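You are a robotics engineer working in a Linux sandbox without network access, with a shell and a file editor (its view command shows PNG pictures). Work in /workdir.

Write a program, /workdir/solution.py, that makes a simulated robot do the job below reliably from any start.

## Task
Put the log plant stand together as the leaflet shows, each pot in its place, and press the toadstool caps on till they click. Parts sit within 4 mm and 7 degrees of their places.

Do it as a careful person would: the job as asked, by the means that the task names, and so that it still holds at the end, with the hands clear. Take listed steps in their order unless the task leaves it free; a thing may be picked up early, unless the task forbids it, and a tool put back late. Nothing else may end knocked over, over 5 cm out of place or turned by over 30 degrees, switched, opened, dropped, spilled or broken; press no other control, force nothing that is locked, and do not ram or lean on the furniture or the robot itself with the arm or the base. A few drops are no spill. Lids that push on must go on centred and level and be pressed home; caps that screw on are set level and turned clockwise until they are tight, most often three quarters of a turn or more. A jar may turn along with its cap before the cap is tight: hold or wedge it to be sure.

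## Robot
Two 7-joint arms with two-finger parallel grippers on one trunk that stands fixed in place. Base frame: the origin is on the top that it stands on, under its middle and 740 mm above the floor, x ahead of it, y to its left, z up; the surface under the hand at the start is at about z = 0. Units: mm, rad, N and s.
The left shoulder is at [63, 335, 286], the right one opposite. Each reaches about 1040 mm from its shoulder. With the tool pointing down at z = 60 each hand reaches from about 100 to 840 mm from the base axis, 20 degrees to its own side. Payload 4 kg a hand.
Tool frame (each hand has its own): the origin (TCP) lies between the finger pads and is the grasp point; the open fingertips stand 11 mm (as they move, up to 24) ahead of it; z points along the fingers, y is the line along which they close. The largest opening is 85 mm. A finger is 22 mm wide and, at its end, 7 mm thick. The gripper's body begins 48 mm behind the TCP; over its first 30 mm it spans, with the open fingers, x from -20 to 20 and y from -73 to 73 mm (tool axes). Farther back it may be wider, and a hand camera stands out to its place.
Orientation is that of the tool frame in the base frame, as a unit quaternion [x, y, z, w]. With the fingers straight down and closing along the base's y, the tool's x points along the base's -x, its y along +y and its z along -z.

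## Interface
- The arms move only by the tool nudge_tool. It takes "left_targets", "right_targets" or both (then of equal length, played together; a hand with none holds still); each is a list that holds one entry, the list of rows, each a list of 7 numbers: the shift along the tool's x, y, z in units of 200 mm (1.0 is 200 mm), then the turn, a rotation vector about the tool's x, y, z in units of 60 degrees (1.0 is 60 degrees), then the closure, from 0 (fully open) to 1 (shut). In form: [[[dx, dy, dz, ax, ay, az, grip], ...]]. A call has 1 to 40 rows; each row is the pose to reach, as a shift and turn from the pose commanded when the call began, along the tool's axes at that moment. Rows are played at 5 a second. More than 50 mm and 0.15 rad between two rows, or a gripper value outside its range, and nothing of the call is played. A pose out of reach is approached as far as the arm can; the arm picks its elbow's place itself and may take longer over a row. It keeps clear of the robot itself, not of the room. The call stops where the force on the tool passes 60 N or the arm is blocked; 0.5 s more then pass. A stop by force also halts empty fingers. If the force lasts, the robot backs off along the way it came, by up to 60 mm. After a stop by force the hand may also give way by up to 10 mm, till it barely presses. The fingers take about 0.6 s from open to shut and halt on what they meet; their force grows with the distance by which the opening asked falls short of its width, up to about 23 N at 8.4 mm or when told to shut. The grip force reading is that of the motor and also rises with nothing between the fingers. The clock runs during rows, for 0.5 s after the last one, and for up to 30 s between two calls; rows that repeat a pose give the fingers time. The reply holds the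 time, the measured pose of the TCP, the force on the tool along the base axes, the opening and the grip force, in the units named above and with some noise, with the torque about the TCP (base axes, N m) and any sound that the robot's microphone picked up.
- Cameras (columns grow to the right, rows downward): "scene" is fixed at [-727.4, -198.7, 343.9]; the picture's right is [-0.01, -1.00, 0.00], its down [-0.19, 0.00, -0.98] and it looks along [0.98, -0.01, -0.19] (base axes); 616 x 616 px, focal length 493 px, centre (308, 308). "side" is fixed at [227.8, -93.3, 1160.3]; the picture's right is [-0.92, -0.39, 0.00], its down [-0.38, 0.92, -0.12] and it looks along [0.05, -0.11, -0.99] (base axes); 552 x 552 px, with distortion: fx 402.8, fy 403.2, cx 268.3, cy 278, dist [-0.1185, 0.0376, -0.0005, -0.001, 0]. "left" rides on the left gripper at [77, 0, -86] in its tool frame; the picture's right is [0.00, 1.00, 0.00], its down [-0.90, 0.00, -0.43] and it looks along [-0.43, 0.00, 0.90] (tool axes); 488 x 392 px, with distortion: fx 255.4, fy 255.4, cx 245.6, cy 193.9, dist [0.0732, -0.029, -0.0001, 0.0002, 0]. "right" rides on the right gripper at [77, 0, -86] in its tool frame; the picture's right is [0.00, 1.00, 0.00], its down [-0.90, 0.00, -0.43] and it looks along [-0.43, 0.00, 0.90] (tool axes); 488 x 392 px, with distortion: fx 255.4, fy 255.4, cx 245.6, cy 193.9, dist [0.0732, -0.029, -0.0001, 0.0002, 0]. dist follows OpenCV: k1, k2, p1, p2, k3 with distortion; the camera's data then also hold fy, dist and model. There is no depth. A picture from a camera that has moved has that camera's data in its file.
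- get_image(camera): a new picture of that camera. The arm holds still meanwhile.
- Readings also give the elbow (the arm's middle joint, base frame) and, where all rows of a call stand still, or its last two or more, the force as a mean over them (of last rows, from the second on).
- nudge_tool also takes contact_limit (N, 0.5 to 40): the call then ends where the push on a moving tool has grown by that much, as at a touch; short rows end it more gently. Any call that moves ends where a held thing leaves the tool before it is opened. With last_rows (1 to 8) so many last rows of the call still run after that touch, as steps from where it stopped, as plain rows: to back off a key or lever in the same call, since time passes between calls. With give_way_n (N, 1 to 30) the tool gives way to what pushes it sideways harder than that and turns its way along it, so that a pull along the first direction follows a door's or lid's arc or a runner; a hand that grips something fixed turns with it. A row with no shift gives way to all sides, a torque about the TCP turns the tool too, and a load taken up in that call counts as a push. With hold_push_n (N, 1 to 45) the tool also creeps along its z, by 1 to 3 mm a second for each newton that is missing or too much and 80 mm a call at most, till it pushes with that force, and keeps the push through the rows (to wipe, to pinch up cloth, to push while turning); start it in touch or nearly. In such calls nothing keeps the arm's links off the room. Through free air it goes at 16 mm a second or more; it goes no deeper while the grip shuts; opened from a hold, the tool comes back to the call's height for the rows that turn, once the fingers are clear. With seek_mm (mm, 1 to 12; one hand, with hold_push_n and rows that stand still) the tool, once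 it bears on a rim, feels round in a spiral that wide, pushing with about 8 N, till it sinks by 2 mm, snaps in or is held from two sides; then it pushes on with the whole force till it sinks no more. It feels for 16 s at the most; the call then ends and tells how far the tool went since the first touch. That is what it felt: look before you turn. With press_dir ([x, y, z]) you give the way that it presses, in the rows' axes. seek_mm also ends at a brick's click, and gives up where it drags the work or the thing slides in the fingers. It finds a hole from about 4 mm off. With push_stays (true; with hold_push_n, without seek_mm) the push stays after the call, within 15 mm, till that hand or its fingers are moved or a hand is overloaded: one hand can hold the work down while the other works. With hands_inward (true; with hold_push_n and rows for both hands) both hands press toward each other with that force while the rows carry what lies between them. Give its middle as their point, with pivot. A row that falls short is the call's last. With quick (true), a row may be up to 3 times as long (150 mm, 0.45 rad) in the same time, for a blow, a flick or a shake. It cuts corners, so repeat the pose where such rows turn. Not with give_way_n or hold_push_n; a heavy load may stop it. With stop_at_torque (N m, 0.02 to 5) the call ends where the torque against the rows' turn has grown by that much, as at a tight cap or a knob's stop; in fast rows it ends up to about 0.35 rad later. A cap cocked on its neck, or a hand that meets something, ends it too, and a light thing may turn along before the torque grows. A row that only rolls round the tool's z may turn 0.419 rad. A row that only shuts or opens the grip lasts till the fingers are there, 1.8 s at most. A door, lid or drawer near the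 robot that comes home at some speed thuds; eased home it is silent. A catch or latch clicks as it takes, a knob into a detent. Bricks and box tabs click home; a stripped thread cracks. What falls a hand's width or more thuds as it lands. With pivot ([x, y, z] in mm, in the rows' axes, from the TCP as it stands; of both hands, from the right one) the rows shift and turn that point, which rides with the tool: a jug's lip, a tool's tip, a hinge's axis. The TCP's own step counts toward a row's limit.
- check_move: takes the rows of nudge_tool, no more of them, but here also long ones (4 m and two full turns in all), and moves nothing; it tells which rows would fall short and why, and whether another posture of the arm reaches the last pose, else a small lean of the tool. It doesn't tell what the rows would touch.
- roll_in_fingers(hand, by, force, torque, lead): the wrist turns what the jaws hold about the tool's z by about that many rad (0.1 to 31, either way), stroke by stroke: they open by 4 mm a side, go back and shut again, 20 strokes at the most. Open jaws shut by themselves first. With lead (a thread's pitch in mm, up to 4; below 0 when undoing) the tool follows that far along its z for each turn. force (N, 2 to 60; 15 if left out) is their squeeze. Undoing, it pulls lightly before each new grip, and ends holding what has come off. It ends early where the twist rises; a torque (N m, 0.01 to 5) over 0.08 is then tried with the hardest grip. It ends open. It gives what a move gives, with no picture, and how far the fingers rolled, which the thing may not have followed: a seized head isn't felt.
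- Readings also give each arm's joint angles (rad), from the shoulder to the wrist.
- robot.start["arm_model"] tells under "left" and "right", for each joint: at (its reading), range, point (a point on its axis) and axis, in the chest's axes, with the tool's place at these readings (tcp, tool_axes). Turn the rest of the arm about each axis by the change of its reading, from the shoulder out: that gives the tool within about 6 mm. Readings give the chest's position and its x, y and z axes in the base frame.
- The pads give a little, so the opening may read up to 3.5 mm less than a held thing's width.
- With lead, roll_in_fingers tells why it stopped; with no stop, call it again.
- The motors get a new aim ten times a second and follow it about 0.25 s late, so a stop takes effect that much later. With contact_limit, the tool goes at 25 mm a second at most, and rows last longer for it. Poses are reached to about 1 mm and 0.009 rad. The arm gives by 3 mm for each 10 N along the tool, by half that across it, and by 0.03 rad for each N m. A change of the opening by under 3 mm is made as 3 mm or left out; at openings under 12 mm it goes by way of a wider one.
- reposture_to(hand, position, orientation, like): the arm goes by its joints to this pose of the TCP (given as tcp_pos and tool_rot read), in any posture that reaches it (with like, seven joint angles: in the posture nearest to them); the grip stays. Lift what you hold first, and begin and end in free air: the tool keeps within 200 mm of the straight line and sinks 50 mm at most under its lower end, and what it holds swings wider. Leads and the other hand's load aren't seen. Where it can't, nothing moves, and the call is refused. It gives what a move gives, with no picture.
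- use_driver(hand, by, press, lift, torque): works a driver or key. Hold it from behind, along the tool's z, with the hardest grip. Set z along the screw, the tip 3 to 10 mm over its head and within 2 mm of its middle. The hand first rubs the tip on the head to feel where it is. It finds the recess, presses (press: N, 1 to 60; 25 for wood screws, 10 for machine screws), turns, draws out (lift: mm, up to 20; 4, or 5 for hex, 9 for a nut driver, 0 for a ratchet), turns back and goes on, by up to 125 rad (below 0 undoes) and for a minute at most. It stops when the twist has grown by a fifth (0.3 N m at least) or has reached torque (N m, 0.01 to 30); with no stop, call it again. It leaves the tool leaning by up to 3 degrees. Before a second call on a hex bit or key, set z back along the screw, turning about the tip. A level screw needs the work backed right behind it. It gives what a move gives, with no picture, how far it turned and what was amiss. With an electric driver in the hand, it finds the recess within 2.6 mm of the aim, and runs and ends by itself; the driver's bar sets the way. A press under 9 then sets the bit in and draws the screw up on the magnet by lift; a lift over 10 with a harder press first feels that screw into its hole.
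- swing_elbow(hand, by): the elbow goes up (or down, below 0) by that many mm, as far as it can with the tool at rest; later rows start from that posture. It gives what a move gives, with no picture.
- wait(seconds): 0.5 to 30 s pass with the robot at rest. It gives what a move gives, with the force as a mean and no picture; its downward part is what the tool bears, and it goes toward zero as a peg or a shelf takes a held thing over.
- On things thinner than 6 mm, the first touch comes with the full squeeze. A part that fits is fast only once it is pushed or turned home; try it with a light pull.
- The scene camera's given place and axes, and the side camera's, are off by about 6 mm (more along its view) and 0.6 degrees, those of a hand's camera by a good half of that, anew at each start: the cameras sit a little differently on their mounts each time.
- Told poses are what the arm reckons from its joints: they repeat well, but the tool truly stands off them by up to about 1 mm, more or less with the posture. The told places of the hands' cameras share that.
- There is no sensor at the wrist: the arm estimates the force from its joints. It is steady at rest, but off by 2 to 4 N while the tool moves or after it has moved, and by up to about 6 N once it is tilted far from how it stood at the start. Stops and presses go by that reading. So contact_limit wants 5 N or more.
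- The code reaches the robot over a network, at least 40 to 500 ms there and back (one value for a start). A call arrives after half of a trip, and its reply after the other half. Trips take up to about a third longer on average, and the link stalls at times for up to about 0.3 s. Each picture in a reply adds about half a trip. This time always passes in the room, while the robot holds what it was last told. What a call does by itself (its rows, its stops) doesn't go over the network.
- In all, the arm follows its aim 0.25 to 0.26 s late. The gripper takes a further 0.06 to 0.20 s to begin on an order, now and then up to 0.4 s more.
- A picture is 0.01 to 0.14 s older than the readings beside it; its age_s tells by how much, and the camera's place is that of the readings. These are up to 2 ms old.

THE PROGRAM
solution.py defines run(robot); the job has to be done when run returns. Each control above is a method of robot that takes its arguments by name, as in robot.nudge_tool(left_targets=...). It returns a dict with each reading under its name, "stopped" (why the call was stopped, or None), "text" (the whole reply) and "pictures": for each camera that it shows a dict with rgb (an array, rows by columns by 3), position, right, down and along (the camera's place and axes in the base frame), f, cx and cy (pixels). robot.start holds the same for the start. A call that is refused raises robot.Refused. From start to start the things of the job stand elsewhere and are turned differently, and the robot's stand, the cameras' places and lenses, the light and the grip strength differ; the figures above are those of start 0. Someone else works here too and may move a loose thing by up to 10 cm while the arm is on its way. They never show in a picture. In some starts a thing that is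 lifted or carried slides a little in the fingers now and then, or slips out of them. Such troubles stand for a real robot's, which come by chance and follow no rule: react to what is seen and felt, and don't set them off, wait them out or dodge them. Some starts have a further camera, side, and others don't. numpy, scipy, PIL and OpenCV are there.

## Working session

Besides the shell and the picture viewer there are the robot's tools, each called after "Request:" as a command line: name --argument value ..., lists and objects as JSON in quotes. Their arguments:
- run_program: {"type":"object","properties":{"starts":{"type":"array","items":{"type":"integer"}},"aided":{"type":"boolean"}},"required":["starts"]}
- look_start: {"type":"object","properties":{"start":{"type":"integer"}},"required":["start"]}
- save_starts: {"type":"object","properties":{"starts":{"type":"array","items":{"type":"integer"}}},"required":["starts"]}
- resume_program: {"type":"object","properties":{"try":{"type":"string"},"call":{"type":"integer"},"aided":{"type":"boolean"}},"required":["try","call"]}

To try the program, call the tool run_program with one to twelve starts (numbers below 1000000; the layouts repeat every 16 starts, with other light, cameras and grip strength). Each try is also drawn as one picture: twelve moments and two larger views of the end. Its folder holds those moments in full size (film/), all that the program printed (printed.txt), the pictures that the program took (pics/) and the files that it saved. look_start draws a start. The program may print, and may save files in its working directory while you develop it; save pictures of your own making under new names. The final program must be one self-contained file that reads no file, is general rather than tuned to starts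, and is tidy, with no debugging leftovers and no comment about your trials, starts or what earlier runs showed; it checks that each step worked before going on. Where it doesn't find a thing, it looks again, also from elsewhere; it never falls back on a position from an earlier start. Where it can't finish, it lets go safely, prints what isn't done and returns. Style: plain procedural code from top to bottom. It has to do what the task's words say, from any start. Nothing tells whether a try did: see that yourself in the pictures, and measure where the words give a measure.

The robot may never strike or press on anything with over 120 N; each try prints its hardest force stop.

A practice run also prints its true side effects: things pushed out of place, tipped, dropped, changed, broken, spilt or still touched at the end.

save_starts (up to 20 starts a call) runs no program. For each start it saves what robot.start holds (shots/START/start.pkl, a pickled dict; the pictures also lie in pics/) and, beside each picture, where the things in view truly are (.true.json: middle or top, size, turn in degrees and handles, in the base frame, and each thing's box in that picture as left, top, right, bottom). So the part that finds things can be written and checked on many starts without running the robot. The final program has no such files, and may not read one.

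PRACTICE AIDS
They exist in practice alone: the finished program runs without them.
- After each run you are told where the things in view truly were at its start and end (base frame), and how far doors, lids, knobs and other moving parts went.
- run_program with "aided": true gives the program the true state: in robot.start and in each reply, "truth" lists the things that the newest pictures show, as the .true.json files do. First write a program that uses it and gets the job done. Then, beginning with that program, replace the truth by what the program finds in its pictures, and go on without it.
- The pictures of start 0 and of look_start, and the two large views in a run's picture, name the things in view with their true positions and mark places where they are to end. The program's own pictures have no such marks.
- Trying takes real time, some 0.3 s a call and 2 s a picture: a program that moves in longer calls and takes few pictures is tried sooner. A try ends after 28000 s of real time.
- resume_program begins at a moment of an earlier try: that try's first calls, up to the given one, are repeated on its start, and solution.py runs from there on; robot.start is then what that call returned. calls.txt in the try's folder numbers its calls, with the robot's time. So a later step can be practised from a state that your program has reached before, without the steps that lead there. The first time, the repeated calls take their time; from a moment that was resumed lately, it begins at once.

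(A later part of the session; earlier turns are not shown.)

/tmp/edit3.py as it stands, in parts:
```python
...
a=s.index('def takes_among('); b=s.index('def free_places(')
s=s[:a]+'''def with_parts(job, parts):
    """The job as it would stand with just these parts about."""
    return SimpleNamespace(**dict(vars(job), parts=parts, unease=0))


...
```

View /workdir/runs/028_start149/film.png

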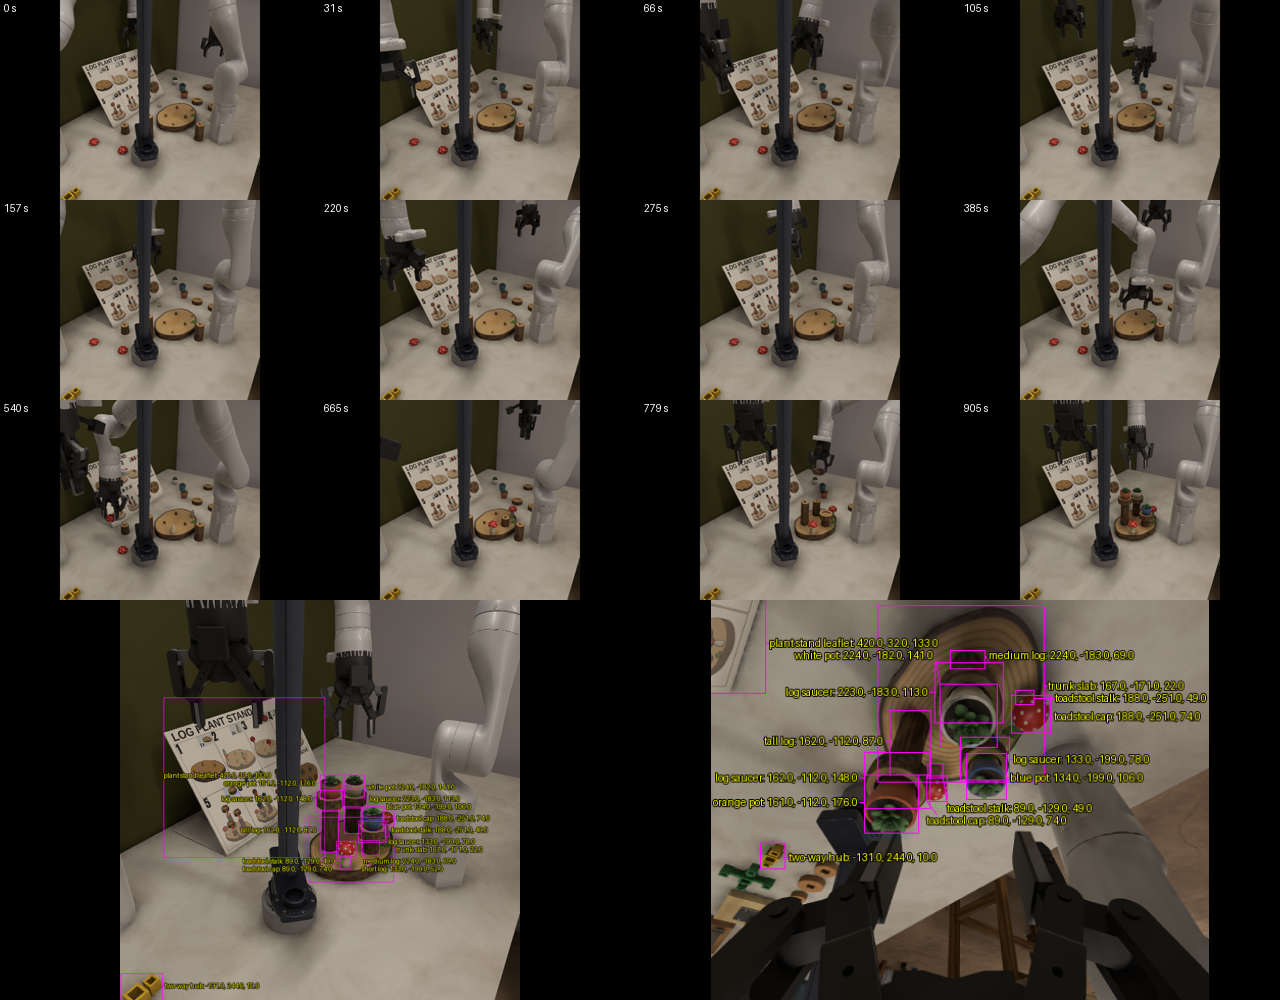

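```bash
cd /workdir; cat > dev/chk.py <<'E'
"""python dev/chk.py file : each line 'start: <text of the true end>' -> worst distance from the places"""
import re,sys,numpy as np
PEGS={"left":(-86.0,-25.4),"right":(69.9,-43.8),"short":(-4.9,-44.2),"medium":(47.9,30.6),"tall":(-45.4,38.1)}
WANT=[('stalk','left',49),('stalk','right',49),('cap','left',73.5),('cap','right',73.5),('short log','short',52),('medium log','medium',69),('tall log','tall',87),
 ('saucer','short',78),('saucer','medium',113),('saucer','tall',148),('blue pot','short',106),('white pot','medium',141),('orange pot','tall',176)]
for line in open(sys.argv[1]):
    n,t=line.split(':',1)
    th=[(a.strip(),np.array(b.split(','),float),float(c or 0)) for a,b,c in re.findall(r'([a-z ]+?) \[([^\]]+)\](?: (-?\d+))?',t)]
    _,p,y=next(x for x in th if 'slab' in x[0]); c,s=np.cos(np.radians(y)),np.sin(np.radians(y)); out=[]
    for k,peg,z in WANT:
        u,v=PEGS[peg]; w=np.array([p[0]+c*u-s*v,p[1]+s*u+c*v,z])
        out.append((min(np.linalg.norm(x[1]-w) for x in th if x[0].endswith(k)),k,peg))
    print(n,'worst %.1f mm (%s, %s)'%max(out))
E
cat > /tmp/e028.txt <<'E'
140: slab [280,-127,22] -141; tall log [338,-129,87]; saucer [261,-180,113]; orange pot [337,-129,176]; medium log [261,-180,69]; saucer [338,-128,148]; white pot [261,-180,141]; short log [256,-90,52]; saucer [255,-89,78]; blue pot [255,-89,106]; stalk [198,-138,49]; stalk [330,-53,49]; cap [330,-53,73]; cap [198,-138,73]
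141: slab [309,-124,22] 135; tall log [313,-183,87]; saucer [314,-183,148]; orange pot [314,-181,176]; medium log [253,-111,69]; saucer [253,-111,113]; white pot [254,-110,141]; short log [343,-96,52]; saucer [344,-96,78]; blue pot [345,-97,106]; stalk [388,-167,49]; stalk [290,-44,49]; cap [388,-166,74]; cap [290,-44,74]
142: slab [293,-120,22] -45; tall log [288,-61,87]; saucer [349,-132,113]; orange pot [290,-60,176]; medium log [349,-132,69]; saucer [259,-148,78]; white pot [350,-131,141]; short log [259,-148,52]; saucer [289,-61,148]; blue pot [259,-148,106]; stalk [312,-200,49]; stalk [214,-77,49]; cap [214,-77,74]; cap [312,-200,73]
143: slab [248,-240,22] 38; tall log [189,-236,87]; saucer [271,-277,78]; orange pot [190,-237,176]; medium log [268,-186,69]; saucer [190,-236,148]; white pot [269,-187,141]; short log [271,-277,52]; saucer [268,-186,113]; blue pot [271,-278,106]; stalk [196,-312,49]; stalk [330,-232,49]; cap [196,-312,74]; cap [330,-232,74]
144: slab [328,-155,22] -45; tall log [324,-96,87]; saucer [294,-183,78]; orange pot [323,-96,176]; medium log [384,-167,69]; saucer [384,-167,113]; white pot [383,-166,141]; short log [294,-183,52]; saucer [323,-96,148]; blue pot [293,-182,106]; stalk [347,-235,49]; stalk [249,-113,49]; cap [347,-235,74]; cap [249,-113,74]
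145: slab [322,-192,22] -90; tall log [361,-147,87]; saucer [361,-147,148]; orange pot [359,-146,176]; medium log [353,-240,69]; saucer [353,-240,113]; white pot [352,-239,141]; short log [278,-187,52]; saucer [278,-187,78]; blue pot [279,-188,106]; stalk [297,-106,49]; stalk [279,-263,49]; cap [279,-263,74]; cap [297,-106,73]
146: slab [299,-151,22] -42; tall log [291,-93,87]; saucer [290,-92,148]; orange pot [290,-93,176]; medium log [355,-161,69]; saucer [265,-181,78]; white pot [355,-161,141]; short log [266,-181,52]; saucer [354,-160,113]; blue pot [265,-180,106]; stalk [322,-231,49]; stalk [218,-113,49]; cap [322,-231,74]; cap [218,-113,73]
147: slab [276,-90,22] -41; tall log [268,-32,87]; saucer [244,-120,78]; orange pot [268,-31,176]; medium log [333,-100,69]; saucer [268,-32,148]; white pot [334,-98,141]; short log [244,-120,52]; saucer [333,-100,113]; blue pot [245,-119,106]; stalk [195,-52,49]; stalk [300,-170,49]; cap [195,-52,74]; cap [300,-170,73]
148: slab [293,-120,22] -45; tall log [288,-61,87]; saucer [258,-148,78]; orange pot [288,-62,176]; medium log [349,-133,69]; saucer [288,-61,148]; white pot [349,-132,141]; short log [259,-148,52]; saucer [349,-133,113]; blue pot [259,-147,106]; stalk [312,-201,49]; stalk [214,-77,49]; cap [312,-201,73]; cap [214,-77,74]
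149: slab [167,-171,22] -44; tall log [162,-112,87]; saucer [162,-112,148]; orange pot [161,-112,176]; medium log [224,-183,69]; saucer [133,-199,78]; white pot [224,-182,141]; short log [133,-199,52]; saucer [223,-183,113]; blue pot [134,-199,106]; stalk [188,-251,49]; stalk [89,-129,49]; cap [188,-251,74]; cap [89,-129,74]
E
python dev/chk.py /tmp/e028.txt; for d in runs/028_*; do echo $d snaps $(grep -c -i snap $d/calls.txt) thuds $(grep -c -i thud $d/calls.txt); done; head -5 runs/028_start143/calls.txt | cut -c1-250
```

```text
140 worst 2.5 mm (orange pot, tall)
141 worst 2.0 mm (orange pot, tall)
142 worst 2.4 mm (orange pot, tall)
143 worst 2.3 mm (saucer, tall)
144 worst 1.3 mm (white pot, medium)
145 worst 1.5 mm (blue pot, short)
146 worst 1.1 mm (saucer, medium)
147 worst 2.0 mm (blue pot, short)
148 worst 1.1 mm (blue pot, short)
149 worst 1.7 mm (cap, left)
runs/028_start140 snaps 0 thuds 0
runs/028_start141 snaps 0 thuds 0
runs/028_start142 snaps 0 thuds 0
runs/028_start143 snaps 0 thuds 0
runs/028_start144 snaps 0 thuds 0
runs/028_start145 snaps 0 thuds 0
runs/028_start146 snaps 0 thuds 0
runs/028_start147 snaps 0 thuds 0
runs/028_start148 snaps 0 thuds 0
runs/028_start149 snaps 0 thuds 0
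1 0.2 s get_image
2 0.4 s get_image
3 0.7 s get_image
4 5.9 s reposture_to
5 6.0 s get_image
```

```bash
cd /workdir; cat src/p3c_room.py src/p3d_parts.py src/p5_stock.py
```

```text
# ---------------------------------------------------------------- finding the leaflet, the wall and the slab

def search_flat(job, score, middle, spread, count, size):
    """The pose (x, y, yaw) that scores best, and its score: many are tried, and the best are varied ever less."""
    poses = np.array(middle) + np.array(spread) * job.random.uniform(-1, 1, (count, 3))
    for step, keep in zip((20, 14, 9, 6, 4, 2, 0), (120, 60, 30, 15, 8, 4, 1)):
        scores = np.concatenate([score(some.T[..., None]) for some in np.array_split(poses, len(poses) // 500 + 1)])
        best = poses[np.argsort(-scores)[:keep]]
        poses = np.vstack([best, np.repeat(best, 20, 0) + job.random.normal(0, step, (20 * keep, 3)) * [1, 1, 1 / size]])
    return best[0], scores.max()


def darkness_of(view):
    return -np.log(blurred(view.rgb[..., 2], (0.008 if view.hand else 0.012) * view.focal[0]) + 15)


def search_leaflet(job, views, middle, spread, count):
    """The leaflet's pose within this range, or None if the views don't show it."""
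    across, up = (a.ravel() for a in np.meshgrid(np.arange(-202, 205, 15), np.arange(8, 305, 15)))
    printed = np.max([dark * np.clip((1 - np.hypot((across - u) / a, (up - v) / b)) * min(a, b) / 12 + 0.5, 0, 1)
                      for u, v, a, b, dark in DRAWINGS], 0)
    maps = [np.dstack([darkness_of(view), view.free]) for view in views]

    def score(poses):
        points = np.float32(on_table(poses, np.column_stack([across, up / 2 - 100]), 0.866 * up))
        total = 0
        for view, image in zip(views, maps):
            dark, free = np.moveaxis(pick(image, project(view, points)), -1, 0)
            free = free > 0.999
            shown = free.sum(1, keepdims=True) + 1e-6
            a, b = ((v - (v * free).sum(1, keepdims=True) / shown) * free for v in (dark, printed))
            likeness = (a * b).sum(1) / np.sqrt(((a * a).sum(1) + 1) * ((b * b).sum(1) + 1))
            total += likeness * np.abs(likeness) * shown[:, 0] / len(up)
        return total

    pose, best = search_flat(job, score, middle, spread, count, 170)
    return pose if best > 0.3 else None


def find_wall(job, views):
    """The line, behind the leaflet, where the light table top meets the dark wall, and by how much it may be askew."""
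    along = np.arange(-800, 800, 10.0)
    guess = np.append(on_table(job.leaflet, (0, 120))[:2], job.leaflet[2])
    maps = [np.dstack([darkness_of(view), mask_of(job, view)]) for view in views]

    def score(poses):
        total = -np.abs(in_frame(guess, on_table(poses, (0, 0)))[:, 0]).sum(1) / 4 - 60 * np.abs(poses[2, :, 0] - guess[2])
        for view, image in zip(views, maps):
            front, back = (pick(image, project(view, on_table(poses, np.column_stack([along, 0 * along + y])))) for y in (-9, 9))
            free = np.minimum(front[..., 1], back[..., 1]) > 0.999
            total += (np.clip(back[..., 0] - front[..., 0], 0, 1.3) * free).sum(1) * (1 if view.hand else 0.5)
        return total

    pose, best = search_flat(job, score, guess, (30, 30, 0.08), 600, 600)
    return (pose, 0.01) if best > 20 else (guess, 0.05)


def slab_outline():
    """Points round the slab's pale face, and the outward way at each."""
    radius = CubicSpline(np.arange(0, 361, 10), SLAB_RADII + SLAB_RADII[:1], bc_type="periodic")
    points = radius(np.arange(144) * 2.5)[:, None] * ring(144)[:, :2]
    return points, unit(np.roll(points, -1, 0) - np.roll(points, 1, 0))[:, ::-1] * [1, -1]


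def search_slab(job, views, middle, spread):
    """Roughly where the slab lies within this area; None if the views don't show it."""
    points, outward = slab_outline()
    spots = np.vstack([points[::6] - 7 * outward[::6], points[3::6] + 14 * outward[3::6], points[::18] / 2,
                       SLAB_LEAF + 4 * ring(4)[:, :2]])
    weights = np.repeat([[1, 0], [-0.6, 0], [1, 0], [0, 2]], [24, 24, 8, 4], 0)
    maps = [np.dstack([vote(view.colours[list(COLOURS).index(name)]) * mask_of(job, view) for name in ("tan", "moss")]) for view in views]

    def score(poses):
        placed = on_table(poses, spots, SLAB_TOP)
        return sum((pick(image, project(view, placed)) * weights).sum((1, 2)) for view, image in zip(views, maps))

    pose, best = search_flat(job, score, (*middle, 0), (spread, spread, np.pi), int(spread ** 2 / 25) + 2000, 40)
    return pose if best > 22 else None


def slab_edges(view, mask, slab, reach):
    """The outline's points at which the wood's edge shows within reach, how far out, and how many are in sight."""
    points, outward = slab_outline()
    steps = np.arange(-reach - 2, reach + 2.1, 0.25)
    pixels = project(view, on_table(slab, points[:, None] + steps[:, None] * outward[:, None], SLAB_TOP))
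    warmth, in_view = pick(view.warmth, pixels), pick(mask, pixels).min(1) > 0.99
    drop, steps = warmth[:, :-8] - warmth[:, 8:], steps[4:-4]
    steepest = steps[drop.argmax(1)]
    weights = np.maximum(drop - drop.max(1, keepdims=True) / 2, 0) * (np.abs(steps - steepest[:, None]) < 2.5)
    found = in_view & (np.abs(steepest) < reach + 1) & (drop.max(1) > 0.06)
    return points[found], outward[found], (weights @ steps)[found] / weights[found].sum(1), in_view.sum()


def fit_slab(job, views, slab, doubt, calibrate=False):
    """Fits the slab's outline to the views, from a pose that may be off by doubt.

    With calibrate, the cameras' mounts are fitted too, and a small error in the arm's pose at each view.
    Gives the pose, and for each view the number of points in sight and the share of them that fit."""
    masks = [mask_of(job, view) for view in views]
    spreads = np.concatenate([[doubt, doubt, doubt / 100], np.repeat([3.5, 0.0075] * 2 + [0.5, 0.0015] * len(views), 3) * calibrate])
    state = np.zeros(len(spreads))
    nudges = np.diag([0.1, 0.1, 0.001] + [0.1] * 3 + [0.001] * 3)
    for reach in np.geomspace(max(2.5 * doubt, 3), 2, 20 if calibrate else 7):
        rows, misses, fits = [np.eye(len(state))], [-state], []
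        change = state * spreads
        for i, (view, mask) in enumerate(zip(views, masks)):
            shared, own = 3 + 6 * HANDS.index(view.hand) + np.arange(6), 15 + 6 * i + np.arange(6)
            pose, mount = slab + change[:3], job.arms[view.hand].mount * (not calibrate) + change[shared] + change[own]
            points, outward, off, count = slab_edges(remount(view, mount), mask, pose, reach)
            at, across, along = (project(view, on_table(pose, points + way, SLAB_TOP)) for way in (0, outward, outward[:, ::-1] * [1, -1]))
            normal = unit(along - at)[:, ::-1] * [1, -1]
            miss = off * np.sum((across - at) * normal, 1)
            slopes = [np.sum((project(remount(view, mount + d[3:]), on_table(pose + d[:3], points, SLAB_TOP)) - at) * normal, 1) / d.sum()
                      for d in nudges]
            row = np.zeros((len(points), len(state)))
            row[:, np.concatenate([[0, 1, 2], shared, own])] = np.column_stack(slopes + slopes[3:])
            weight = 1 / (0.8 * np.hypot(1, off / (0.25 * reach)))
            rows.append(row * spreads * weight[:, None])
            misses.append(miss * weight)
            fits.append((count, np.sum(np.abs(off) < 1) / max(count, 1), np.abs(state[own]).max()))
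            remount(view, mount)
        state += np.linalg.lstsq(np.vstack(rows), np.concatenate(misses), rcond=None)[0]
    change = state * spreads
    counts, shares, strains = np.array(fits).T
    return SimpleNamespace(pose=slab + change[:3], mounts=change[3:15].reshape(2, 6), counts=counts, shares=shares, strains=strains)


# ---------------------------------------------------------------- finding the parts

def make_part(kind, foot, axis=UP, step=None):
    """A part; step is the number of the leaflet's step that it fills, or None while it is loose."""
    return SimpleNamespace(kind=kind, foot=foot, axis=axis, step=step, presses=0)


def foot_height(kind, axis):
    """How high the middle of a part's foot is above the surface on which the part rests with this axis."""
    radii, heights = np.array([corner[:2] for corner in SHAPES[kind]["profile"]]).T
    return np.max(radii * np.hypot(*axis[:2]) - heights * axis[2])


def rest_axes(kind, yaw=0.0):
    """The ways in which a part may come to rest."""
    tilts = np.radians(list(SHAPES[kind]["rests"]))
    return np.vstack([np.sin(tilt) * ring(16 if np.sin(tilt) > 0.1 else 1, yaw) + np.cos(tilt) * UP for tilt in tilts])


def sureness(fit):
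    """A fit's merit as a share of what puts it beyond doubt."""
    rests = SHAPES[fit.kind]["rests"]
    return fit.merit / rests[min(rests, key=lambda tilt: abs(np.cos(np.radians(tilt)) - fit.axis[2]))]


def floor_at(job, points):
    """The points on the table, or on the slab, that lie under these."""
    under = points * [1, 1, 0]
    return under + SLAB_TOP * (to_slab(job, under + UP) < 0)[..., None] * UP


def colour_votes(job, kind, views, masks, feet, axis):
    """How well the views' colours agree with a part that has its foot at each of these places."""
    faces, frame = job.models[kind].faces[:90], frames_of(axis)
    colours = faces[:, 7].astype(int)
    votes, seen = np.zeros(len(feet)), np.zeros(len(feet))
    for view, mask in zip(views, masks):
        which = np.flatnonzero(pick(mask, project(view, feet + axis * SHAPES[kind]["height"] / 2)) > 0)
        areas = np.maximum(unit(view.eye - feet[which]) @ frame @ faces[:, 3:6].T, 0) * faces[:, 6]
        pixels = project(view, feet[which, None] + faces[:, :3] @ frame.T)
        weights = areas / areas.sum(1, keepdims=True) * pick(mask, pixels)
        seen[which] += weights.sum(1)
        for c in np.unique(colours):
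            votes[which] += np.sum(vote(pick(view.colours[c], pixels[:, colours == c])) * weights[:, colours == c], 1)
    return (votes - 0.3) / (seen + 0.3)


def likely_places(job, kind, views, masks, cells, axes):
    """Parts of this kind, at the places among these cells where the colours speak for one, the likeliest first."""
    faces = job.models[kind].faces
    telling = faces[~np.isin(faces[:, 7], [list(COLOURS).index(name) for name in ("white", "hole", "soil")])]
    key = np.average(telling[:, 2], weights=telling[:, 6])
    hints = [np.dstack([vote(cv2.dilate(view.colours[np.unique(telling[:, 7]).astype(int)].max(0), np.ones((5, 5)))) * mask, mask])
             for view, mask in zip(views, masks)]
    floors = floor_at(job, cells)
    found, hinted = [], {}
    for axis in axes:
        height = round(foot_height(kind, axis) + key * axis[2], 1)
        if height not in hinted:
            hint, seen = sum(pick(image, project(view, floors + height * UP)) for view, image in zip(views, hints)).T
            hinted[height] = floors[hint > 0.4 - 0.3 * seen] + height * UP
        feet = hinted[height] - key * axis
        votes = colour_votes(job, kind, views, masks, feet, axis)
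        found += [(votes[i], make_part(kind, feet[i], axis)) for i in np.argsort(-votes)[:600] if votes[i] > -0.35]
    places = []
    for _, part in sorted(found, key=lambda one: -one[0]):
        if all(np.linalg.norm(middle_of(part) - middle_of(other)) > 1.3 * SHAPES[kind]["radius"] for other in places):
            places.append(part)
    return places


def resting_freedom(part, spread):
    """The shifts and turns that a part's pose may be off by while it rests on something."""
    if abs(part.axis[2]) > 0.99:
        return on_the_flat(spread)
    across, play = unit(np.cross(UP, part.axis)), min(spread, 4)
    return np.vstack([on_the_flat(spread), [0, 0, 0.3 * play, 0, 0, 0], [0, 0, 0, *(0.04 * spread * UP)], [0, 0, 0, *(0.02 * play * across)]])


def refit(job, part, views, freedom):
    """Fits a part to the three nearest views that show it."""
    middle = middle_of(part)
    views = [view for view in views if pick(view.free, project(view, middle[None]))[0] > 0.9] or views[:1]
    views = sorted(views, key=lambda view: np.linalg.norm(view.eye - middle))[:6]
    masks = [mask_of(job, view, part) for view in views]
    best = np.argsort([pick(mask, project(view, middle[None]))[0] < 0.9 for view, mask in zip(views, masks)], kind="stable")[:3]
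    return fit_part(job, part, [views[i] for i in best], [masks[i] for i in best], freedom)


def best_pose(job, part, views):
    """Fits a loose part as it is, and takes another log, or way of resting or leaning, where that is clearly better."""
    part = refit(job, part, views, resting_freedom(part, 4))
    for kind in [kind for kind in LOGS if kind != part.kind and part.kind in LOGS]:
        other = refit(job, make_part(kind, part.foot, part.axis), views, resting_freedom(part, 4))
        part = other if other.edges > part.edges + 0.15 and other.seen > 0.85 * part.seen and other.colours > 0.2 else part
    first = best = part
    height, floor = SHAPES[part.kind]["height"], floor_at(job, middle_of(first))
    for axis in rest_axes(part.kind, np.arctan2(first.axis[1], first.axis[0])):
        if first.edges < 0.55 or abs(axis @ first.axis) > 0.9:
            other = make_part(part.kind, floor + foot_height(part.kind, axis) * UP - axis * [1, 1, 0] * height / 2, axis)
            other = refit(job, other, views, resting_freedom(other, 7))
            best = other if other.merit > max(best.merit, first.merit + 0.1) else best
    if best.seen > 1.5:
        leaning = refit(job, best, views, ANY_WAY * [1, 1, 1, 2, 2, 0])
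        best = leaning if leaning.merit > best.merit + 0.2 and leaning.axis @ best.axis < 0.985 else best
    return best


# ---------------------------------------------------------------- taking stock

def table_cells(job, pitch, half_width, front, back=-30):
    return on_table(job.wall, np.mgrid[-half_width:half_width:pitch, front:back:pitch].reshape(2, -1).T)


def seat_of(job, step):
    _, peg, height = STEPS[step]
    return on_table(job.slab, PEGS[peg], height)


def least_seen(job, views, visited, cells):
    """The middle of the patch among these cells that the views show worst, and how much it lacks, from 0 to 1."""
    cells = cells + 15 * UP
    cells = cells[(np.minimum(to_room(job, cells), to_robot(job, cells)) > 12) & [not is_near(cell, visited) for cell in cells]]
    seen = np.zeros(len(cells))
    for view in views:
        mask = cv2.erode(mask_of(job, view), np.ones((15, 15)), borderValue=0)
        shown = pick(mask, project(view, cells)) * (0.3 + 0.7 * pick(mask, project(view, cells + 80 * UP)))
        seen += shown * np.minimum((400 / np.linalg.norm(cells - view.eye, axis=1)) ** 2, 1.5)
    nearness = np.exp(-np.linalg.norm(cells[:, None] - cells, axis=-1) / 50)
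    lack = nearness @ np.exp(-seen) / nearness.sum(1).max()
    return cells[np.argmax(lack)], lack.max()


def survey(job, views):
    """Adds views to these till the part of the table on which the kit lies is well seen."""
    views, visited, cells = list(views), [], table_cells(job, 30, 530, -700, -150)
    for _ in range(20):
        spot, lack = least_seen(job, views, visited, cells[cells[:, 0] > -70])
        if lack < 0.12:
            break
        visited.append(spot)
        yaws = YAWS + job.random.uniform(0, 1)
        for tilt, height in ((0, 380), (-0.3, 380), (-0.3, 450), (-0.55, 340)):
            arm = bring_camera(job, job.arms.values(), spot, tool_down(yaws, tilt), height)
            if arm is not None:
                views.append(look(job, arm.hand))
                break
    return views


def look_round(job, arms, spot, height, tilt=0.0):
    """Views of a spot from three sides."""
    views, first = [], job.random.uniform(0, 2 * np.pi)
    for side in range(3):
        yaws = first + np.radians(120 * side + np.arange(-45, 46, 15))
        for higher, lean in ((0, tilt), (45, tilt), (45, 0.0), (100, 0.0)):
            arm = bring_camera(job, arms, spot, tool_down(yaws, lean), height + higher)
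            if arm is not None:
                views.append(look(job, arm.hand))
                break
    return views


def look_closely(job, spot):
    return look_round(job, job.arms.values(), spot, 225 + spot[2], tilt=-0.3)


def find_leaflet(job):
    """Finds the leaflet, and by it roughly the wall. The hands turn their cameras round till it shows."""
    for attempt in range(5):
        views = [look(job, camera) for camera in job.robot.start["pictures"] if attempt or camera != "side"]
        job.leaflet = search_leaflet(job, views, (450, 0, -np.pi / 2), (350, 600, np.pi / 2), 20000 * (1 + attempt))
        if job.leaflet is not None:
            job.wall = np.append(on_table(job.leaflet, (0, 120))[:2], job.leaflet[2])
            return
        for arm in job.arms.values():
            rolled = np.append(arm.q[:6], (arm.q[6] + 3.8) % 5.2 - 2.6)
            run_path(job, arm, [rolled])
    raise Setback("the leaflet is not to be seen")


def balance_colours(job, views):
    for hand, arm in job.arms.items():
        own = [view for view in views if view.hand == hand]
        if own:
            arm.white = table_colour(own)
        for view in own:
            develop(view, arm.white)


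def calibrate(job, views, height):
    """Adds views of the slab by each hand to these, and finds from them how the cameras sit on the hands."""
    earlier = len(views)
    for arm in job.arms.values():
        views += look_round(job, [arm], on_table(job.slab, (0, 0), SLAB_TOP), height)
    balance_colours(job, views)
    fit = fit_slab(job, views, job.slab, 6, calibrate=True)
    if np.any((fit.counts > 40)[earlier:] & (fit.shares < 0.4)[earlier:]):
        raise Setback("the views of the slab disagree")
    job.slab = fit.pose
    for arm, mount in zip(job.arms.values(), fit.mounts):
        arm.mount = mount


def get_bearings(job):
    """Finds the room, the slab and the parts, and calibrates the hands' cameras."""
    if job.leaflet is None:
        find_leaflet(job)
    views = survey(job, [])
    balance_colours(job, views)
    leaflet = search_leaflet(job, views, job.leaflet, (25, 25, 0.1), 300)
    job.leaflet = job.leaflet if leaflet is None else leaflet
    job.wall, job.wall_doubt = find_wall(job, views)
    job.slab = search_slab(job, views, on_table(job.wall, (0, -420))[:2], 450)
    if job.slab is None:
        raise Setback("the slab is not to be seen")
    calibrate(job, views, 300)
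    find_loose_parts(job, views)
    calibrate(job, views, 170)


def track_slab(job, views, doubt):
    """Brings the slab's pose, and that of the parts on it, up to date; tells how far it has gone."""
    fit = fit_slab(job, views, job.slab, doubt)
    if fit.counts.sum() < 15:
        return 0.0
    if fit.shares @ fit.counts < 0.45 * fit.counts.sum():
        rough = search_slab(job, views, job.slab[:2], 130 + 40 * job.unease)
        fit = None if rough is None else fit_slab(job, views, rough, 5)
        if fit is None or fit.shares @ fit.counts < max(0.6 * fit.counts.sum(), 45):
            raise Setback("the slab is not where it was")
    gone = np.linalg.norm(on_table(fit.pose, list(PEGS.values())) - on_table(job.slab, list(PEGS.values())), axis=1).max()
    job.slab = fit.pose
    for part in job.parts:
        if part.step is not None:
            part.foot = seat_of(job, part.step)
    return gone


def is_there(fit):
    return fit.edges + 0.55 * min(fit.colours, 0) > 0.26


def is_at(fit, seat):
    """Whether a fit is as near to a seat as the cameras can tell; a part that is not home stands high or askew."""
    off = fit.foot - seat
    return np.hypot(*off[:2]) < 5.5 and -6 < off[2] < 3.5 and fit.axis[2] > np.cos(np.radians(7))


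def is_seated(job, part, views):
    """Whether the views leave no doubt that the part is on its seat, or don't show that seat."""
    snug = refit(job, part, views, on_the_flat(1))
    askew = refit(job, part, views, ANY_WAY)
    off = not is_at(askew, part.foot) and snug.seen > 1.5 and askew.merit > snug.merit + 0.25
    # A stalk takes on the slab's tint, so only its outline tells.
    there = snug.edges > 0.18 if part.kind == "stalk" else is_there(snug)
    return not snug.seen or (there and not off)


def steps_done(job):
    return [part.step for part in job.parts if part.step is not None]


def stack_on(job, peg):
    """The parts on a peg, from the lowest up."""
    return sorted((part for part in job.parts if part.step is not None and STEPS[part.step][1] == peg), key=lambda part: part.step)


def forget(job, part):
    job.parts = [other for other in job.parts if other is not part]


def note_click(job, cap):
    """Puts a toadstool in the place of a cap and its stalk, and gives it."""
    peg = STEPS[cap.step][1]
    for part in stack_on(job, peg):
        forget(job, part)
        job.steps.remove(part.step)
    step = STEPS.index(("toadstool", peg, SLAB_TOP))
    job.steps = sorted(job.steps + [step])
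    job.parts.append(make_part("toadstool", seat_of(job, step), UP, step))
    return job.parts[-1]


def missing_kinds(job):
    known = [part.kind for part in job.parts] + [arm.held.kind for arm in job.arms.values() if arm.held is not None]
    return [kind for kind in SHAPES if known.count(kind) < sum(STEPS[step][0] == kind for step in job.steps)]


def open_steps(job):
    """For each peg, the first step that is not done."""
    left = [[step for step in job.steps if STEPS[step][1] == peg and step not in steps_done(job)] for peg in PEGS]
    return sorted(steps[0] for steps in left if steps)


def candidates(job, views, fallen):
    """Fits of the missing parts to the views: standing on the table, or with fallen anywhere and in any pose."""
    cells = table_cells(job, 5, 720 if fallen else 540, -780)
    masks = [mask_of(job, view) for view in views]
    if not fallen:
        cells = cells[to_slab(job, cells) > 0]
        for view, mask in zip(views, masks):
            blot(view, mask, np.vstack([on_table(job.slab, slab_outline()[0] * 1.08, z) for z in (0, SLAB_TOP)]))
    fits = []
    for kind in missing_kinds(job):
        places = likely_places(job, kind, views, masks, cells, rest_axes(kind) if fallen else [UP])
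        fits += [refit(job, part, views, resting_freedom(part, 4)) for part in places[:24 if fallen else 6]]
        if fallen:
            fits += [refit(job, make_part(kind, seat_of(job, step)), views, ANY_WAY) for step in open_steps(job)]
    return sorted((fit for fit in fits if sureness(fit) > 0.4 and fit.edges > 0.15), key=lambda fit: -fit.merit)


def is_near(point, spots):
    return any(np.linalg.norm((point - spot)[:2]) < 50 for spot in spots)


def search_parts(job, views, visited):
    """Notes the missing parts that the views show beyond doubt, and gives the likeliest places of the others.

    A part that doesn't stand on the table counts only near a spot that was visited for a close look."""
    hunches = []
    for fallen in (True, False) if visited else (False, True):
        for fit in candidates(job, views, fallen) if missing_kinds(job) else ():
            shape, middle = SHAPES[fit.kind], middle_of(fit)
            room = min(to_robot(job, middle), to_mast(middle), *(to_part(middle, part) for part in job.parts))
            if room < min(shape["radius"], shape["height"] / 2) - 9 or fit.kind not in missing_kinds(job):
                continue
            close = is_near(middle, visited)
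            fit = best_pose(job, fit, views) if close or not fallen else fit
            sure = fit.kind in missing_kinds(job) and fit.edges > 0.3 and sureness(fit) > (1 if fit.seen > 1.5 else 1.2)
            if sure and (close and fit.seen > 1.5 or not fallen and fit.axis[2] == 1):
                job.parts.append(fit)
            elif not close:
                hunches.append(fit)
    hunches.sort(key=lambda fit: np.linalg.norm(fit.foot[:2] - job.slab[:2]) / 2000 - fit.edges * min(fit.seen, 2) ** 0.5)
    return [middle_of(fit) for fit in hunches if fit.kind in missing_kinds(job)]


def find_loose_parts(job, views):
    """Finds the loose parts in these views; for those that don't show, looks closer and from elsewhere."""
    job.parts, visited = [part for part in job.parts if part.step is not None], []
    hunches = search_parts(job, views, visited)
    while missing_kinds(job) and len(visited) < 9:
        job.floor = max(45, *(SHAPES[kind]["height"] + 11 for kind in missing_kinds(job)))
        visited.append(hunches[0] if hunches and len(visited) % 3 < 2 else least_seen(job, views, visited, table_cells(job, 30, 720, -780))[0])
        views = views + look_closely(job, visited[-1])
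        hunches = search_parts(job, views, visited)
    job.floor, job.vain_searches = 45, job.vain_searches + 1 if missing_kinds(job) else 0
    for part in job.parts:
        for step in open_steps(job) if part.step is None else ():
            if STEPS[step][0] == part.kind and is_at(part, seat_of(job, step)):
                part.foot, part.axis, part.step = seat_of(job, step), UP, step


def take_stock(job):
    """Checks the slab and the topmost parts on it and, if the hands are free, finds all loose parts anew.

    Where a part has gone from its seat, the one under it is still to be checked."""
    built = len(steps_done(job))
    views = look_round(job, job.arms.values(), on_table(job.slab, (0, 0), 70), 340, tilt=-0.3)
    if not views:
        raise Setback("no camera gets to the slab")
    track_slab(job, views, 3)
    for part in [part for peg in PEGS for part in stack_on(job, peg)[-1:]]:
        if not is_seated(job, part, views) and not is_seated(job, part, views + look_closely(job, middle_of(part))):
            forget(job, part)
    if open_steps(job) and all(arm.held is None for arm in job.arms.values()):
        find_loose_parts(job, survey(job, views))
    job.stale = len(steps_done(job)) < built
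```

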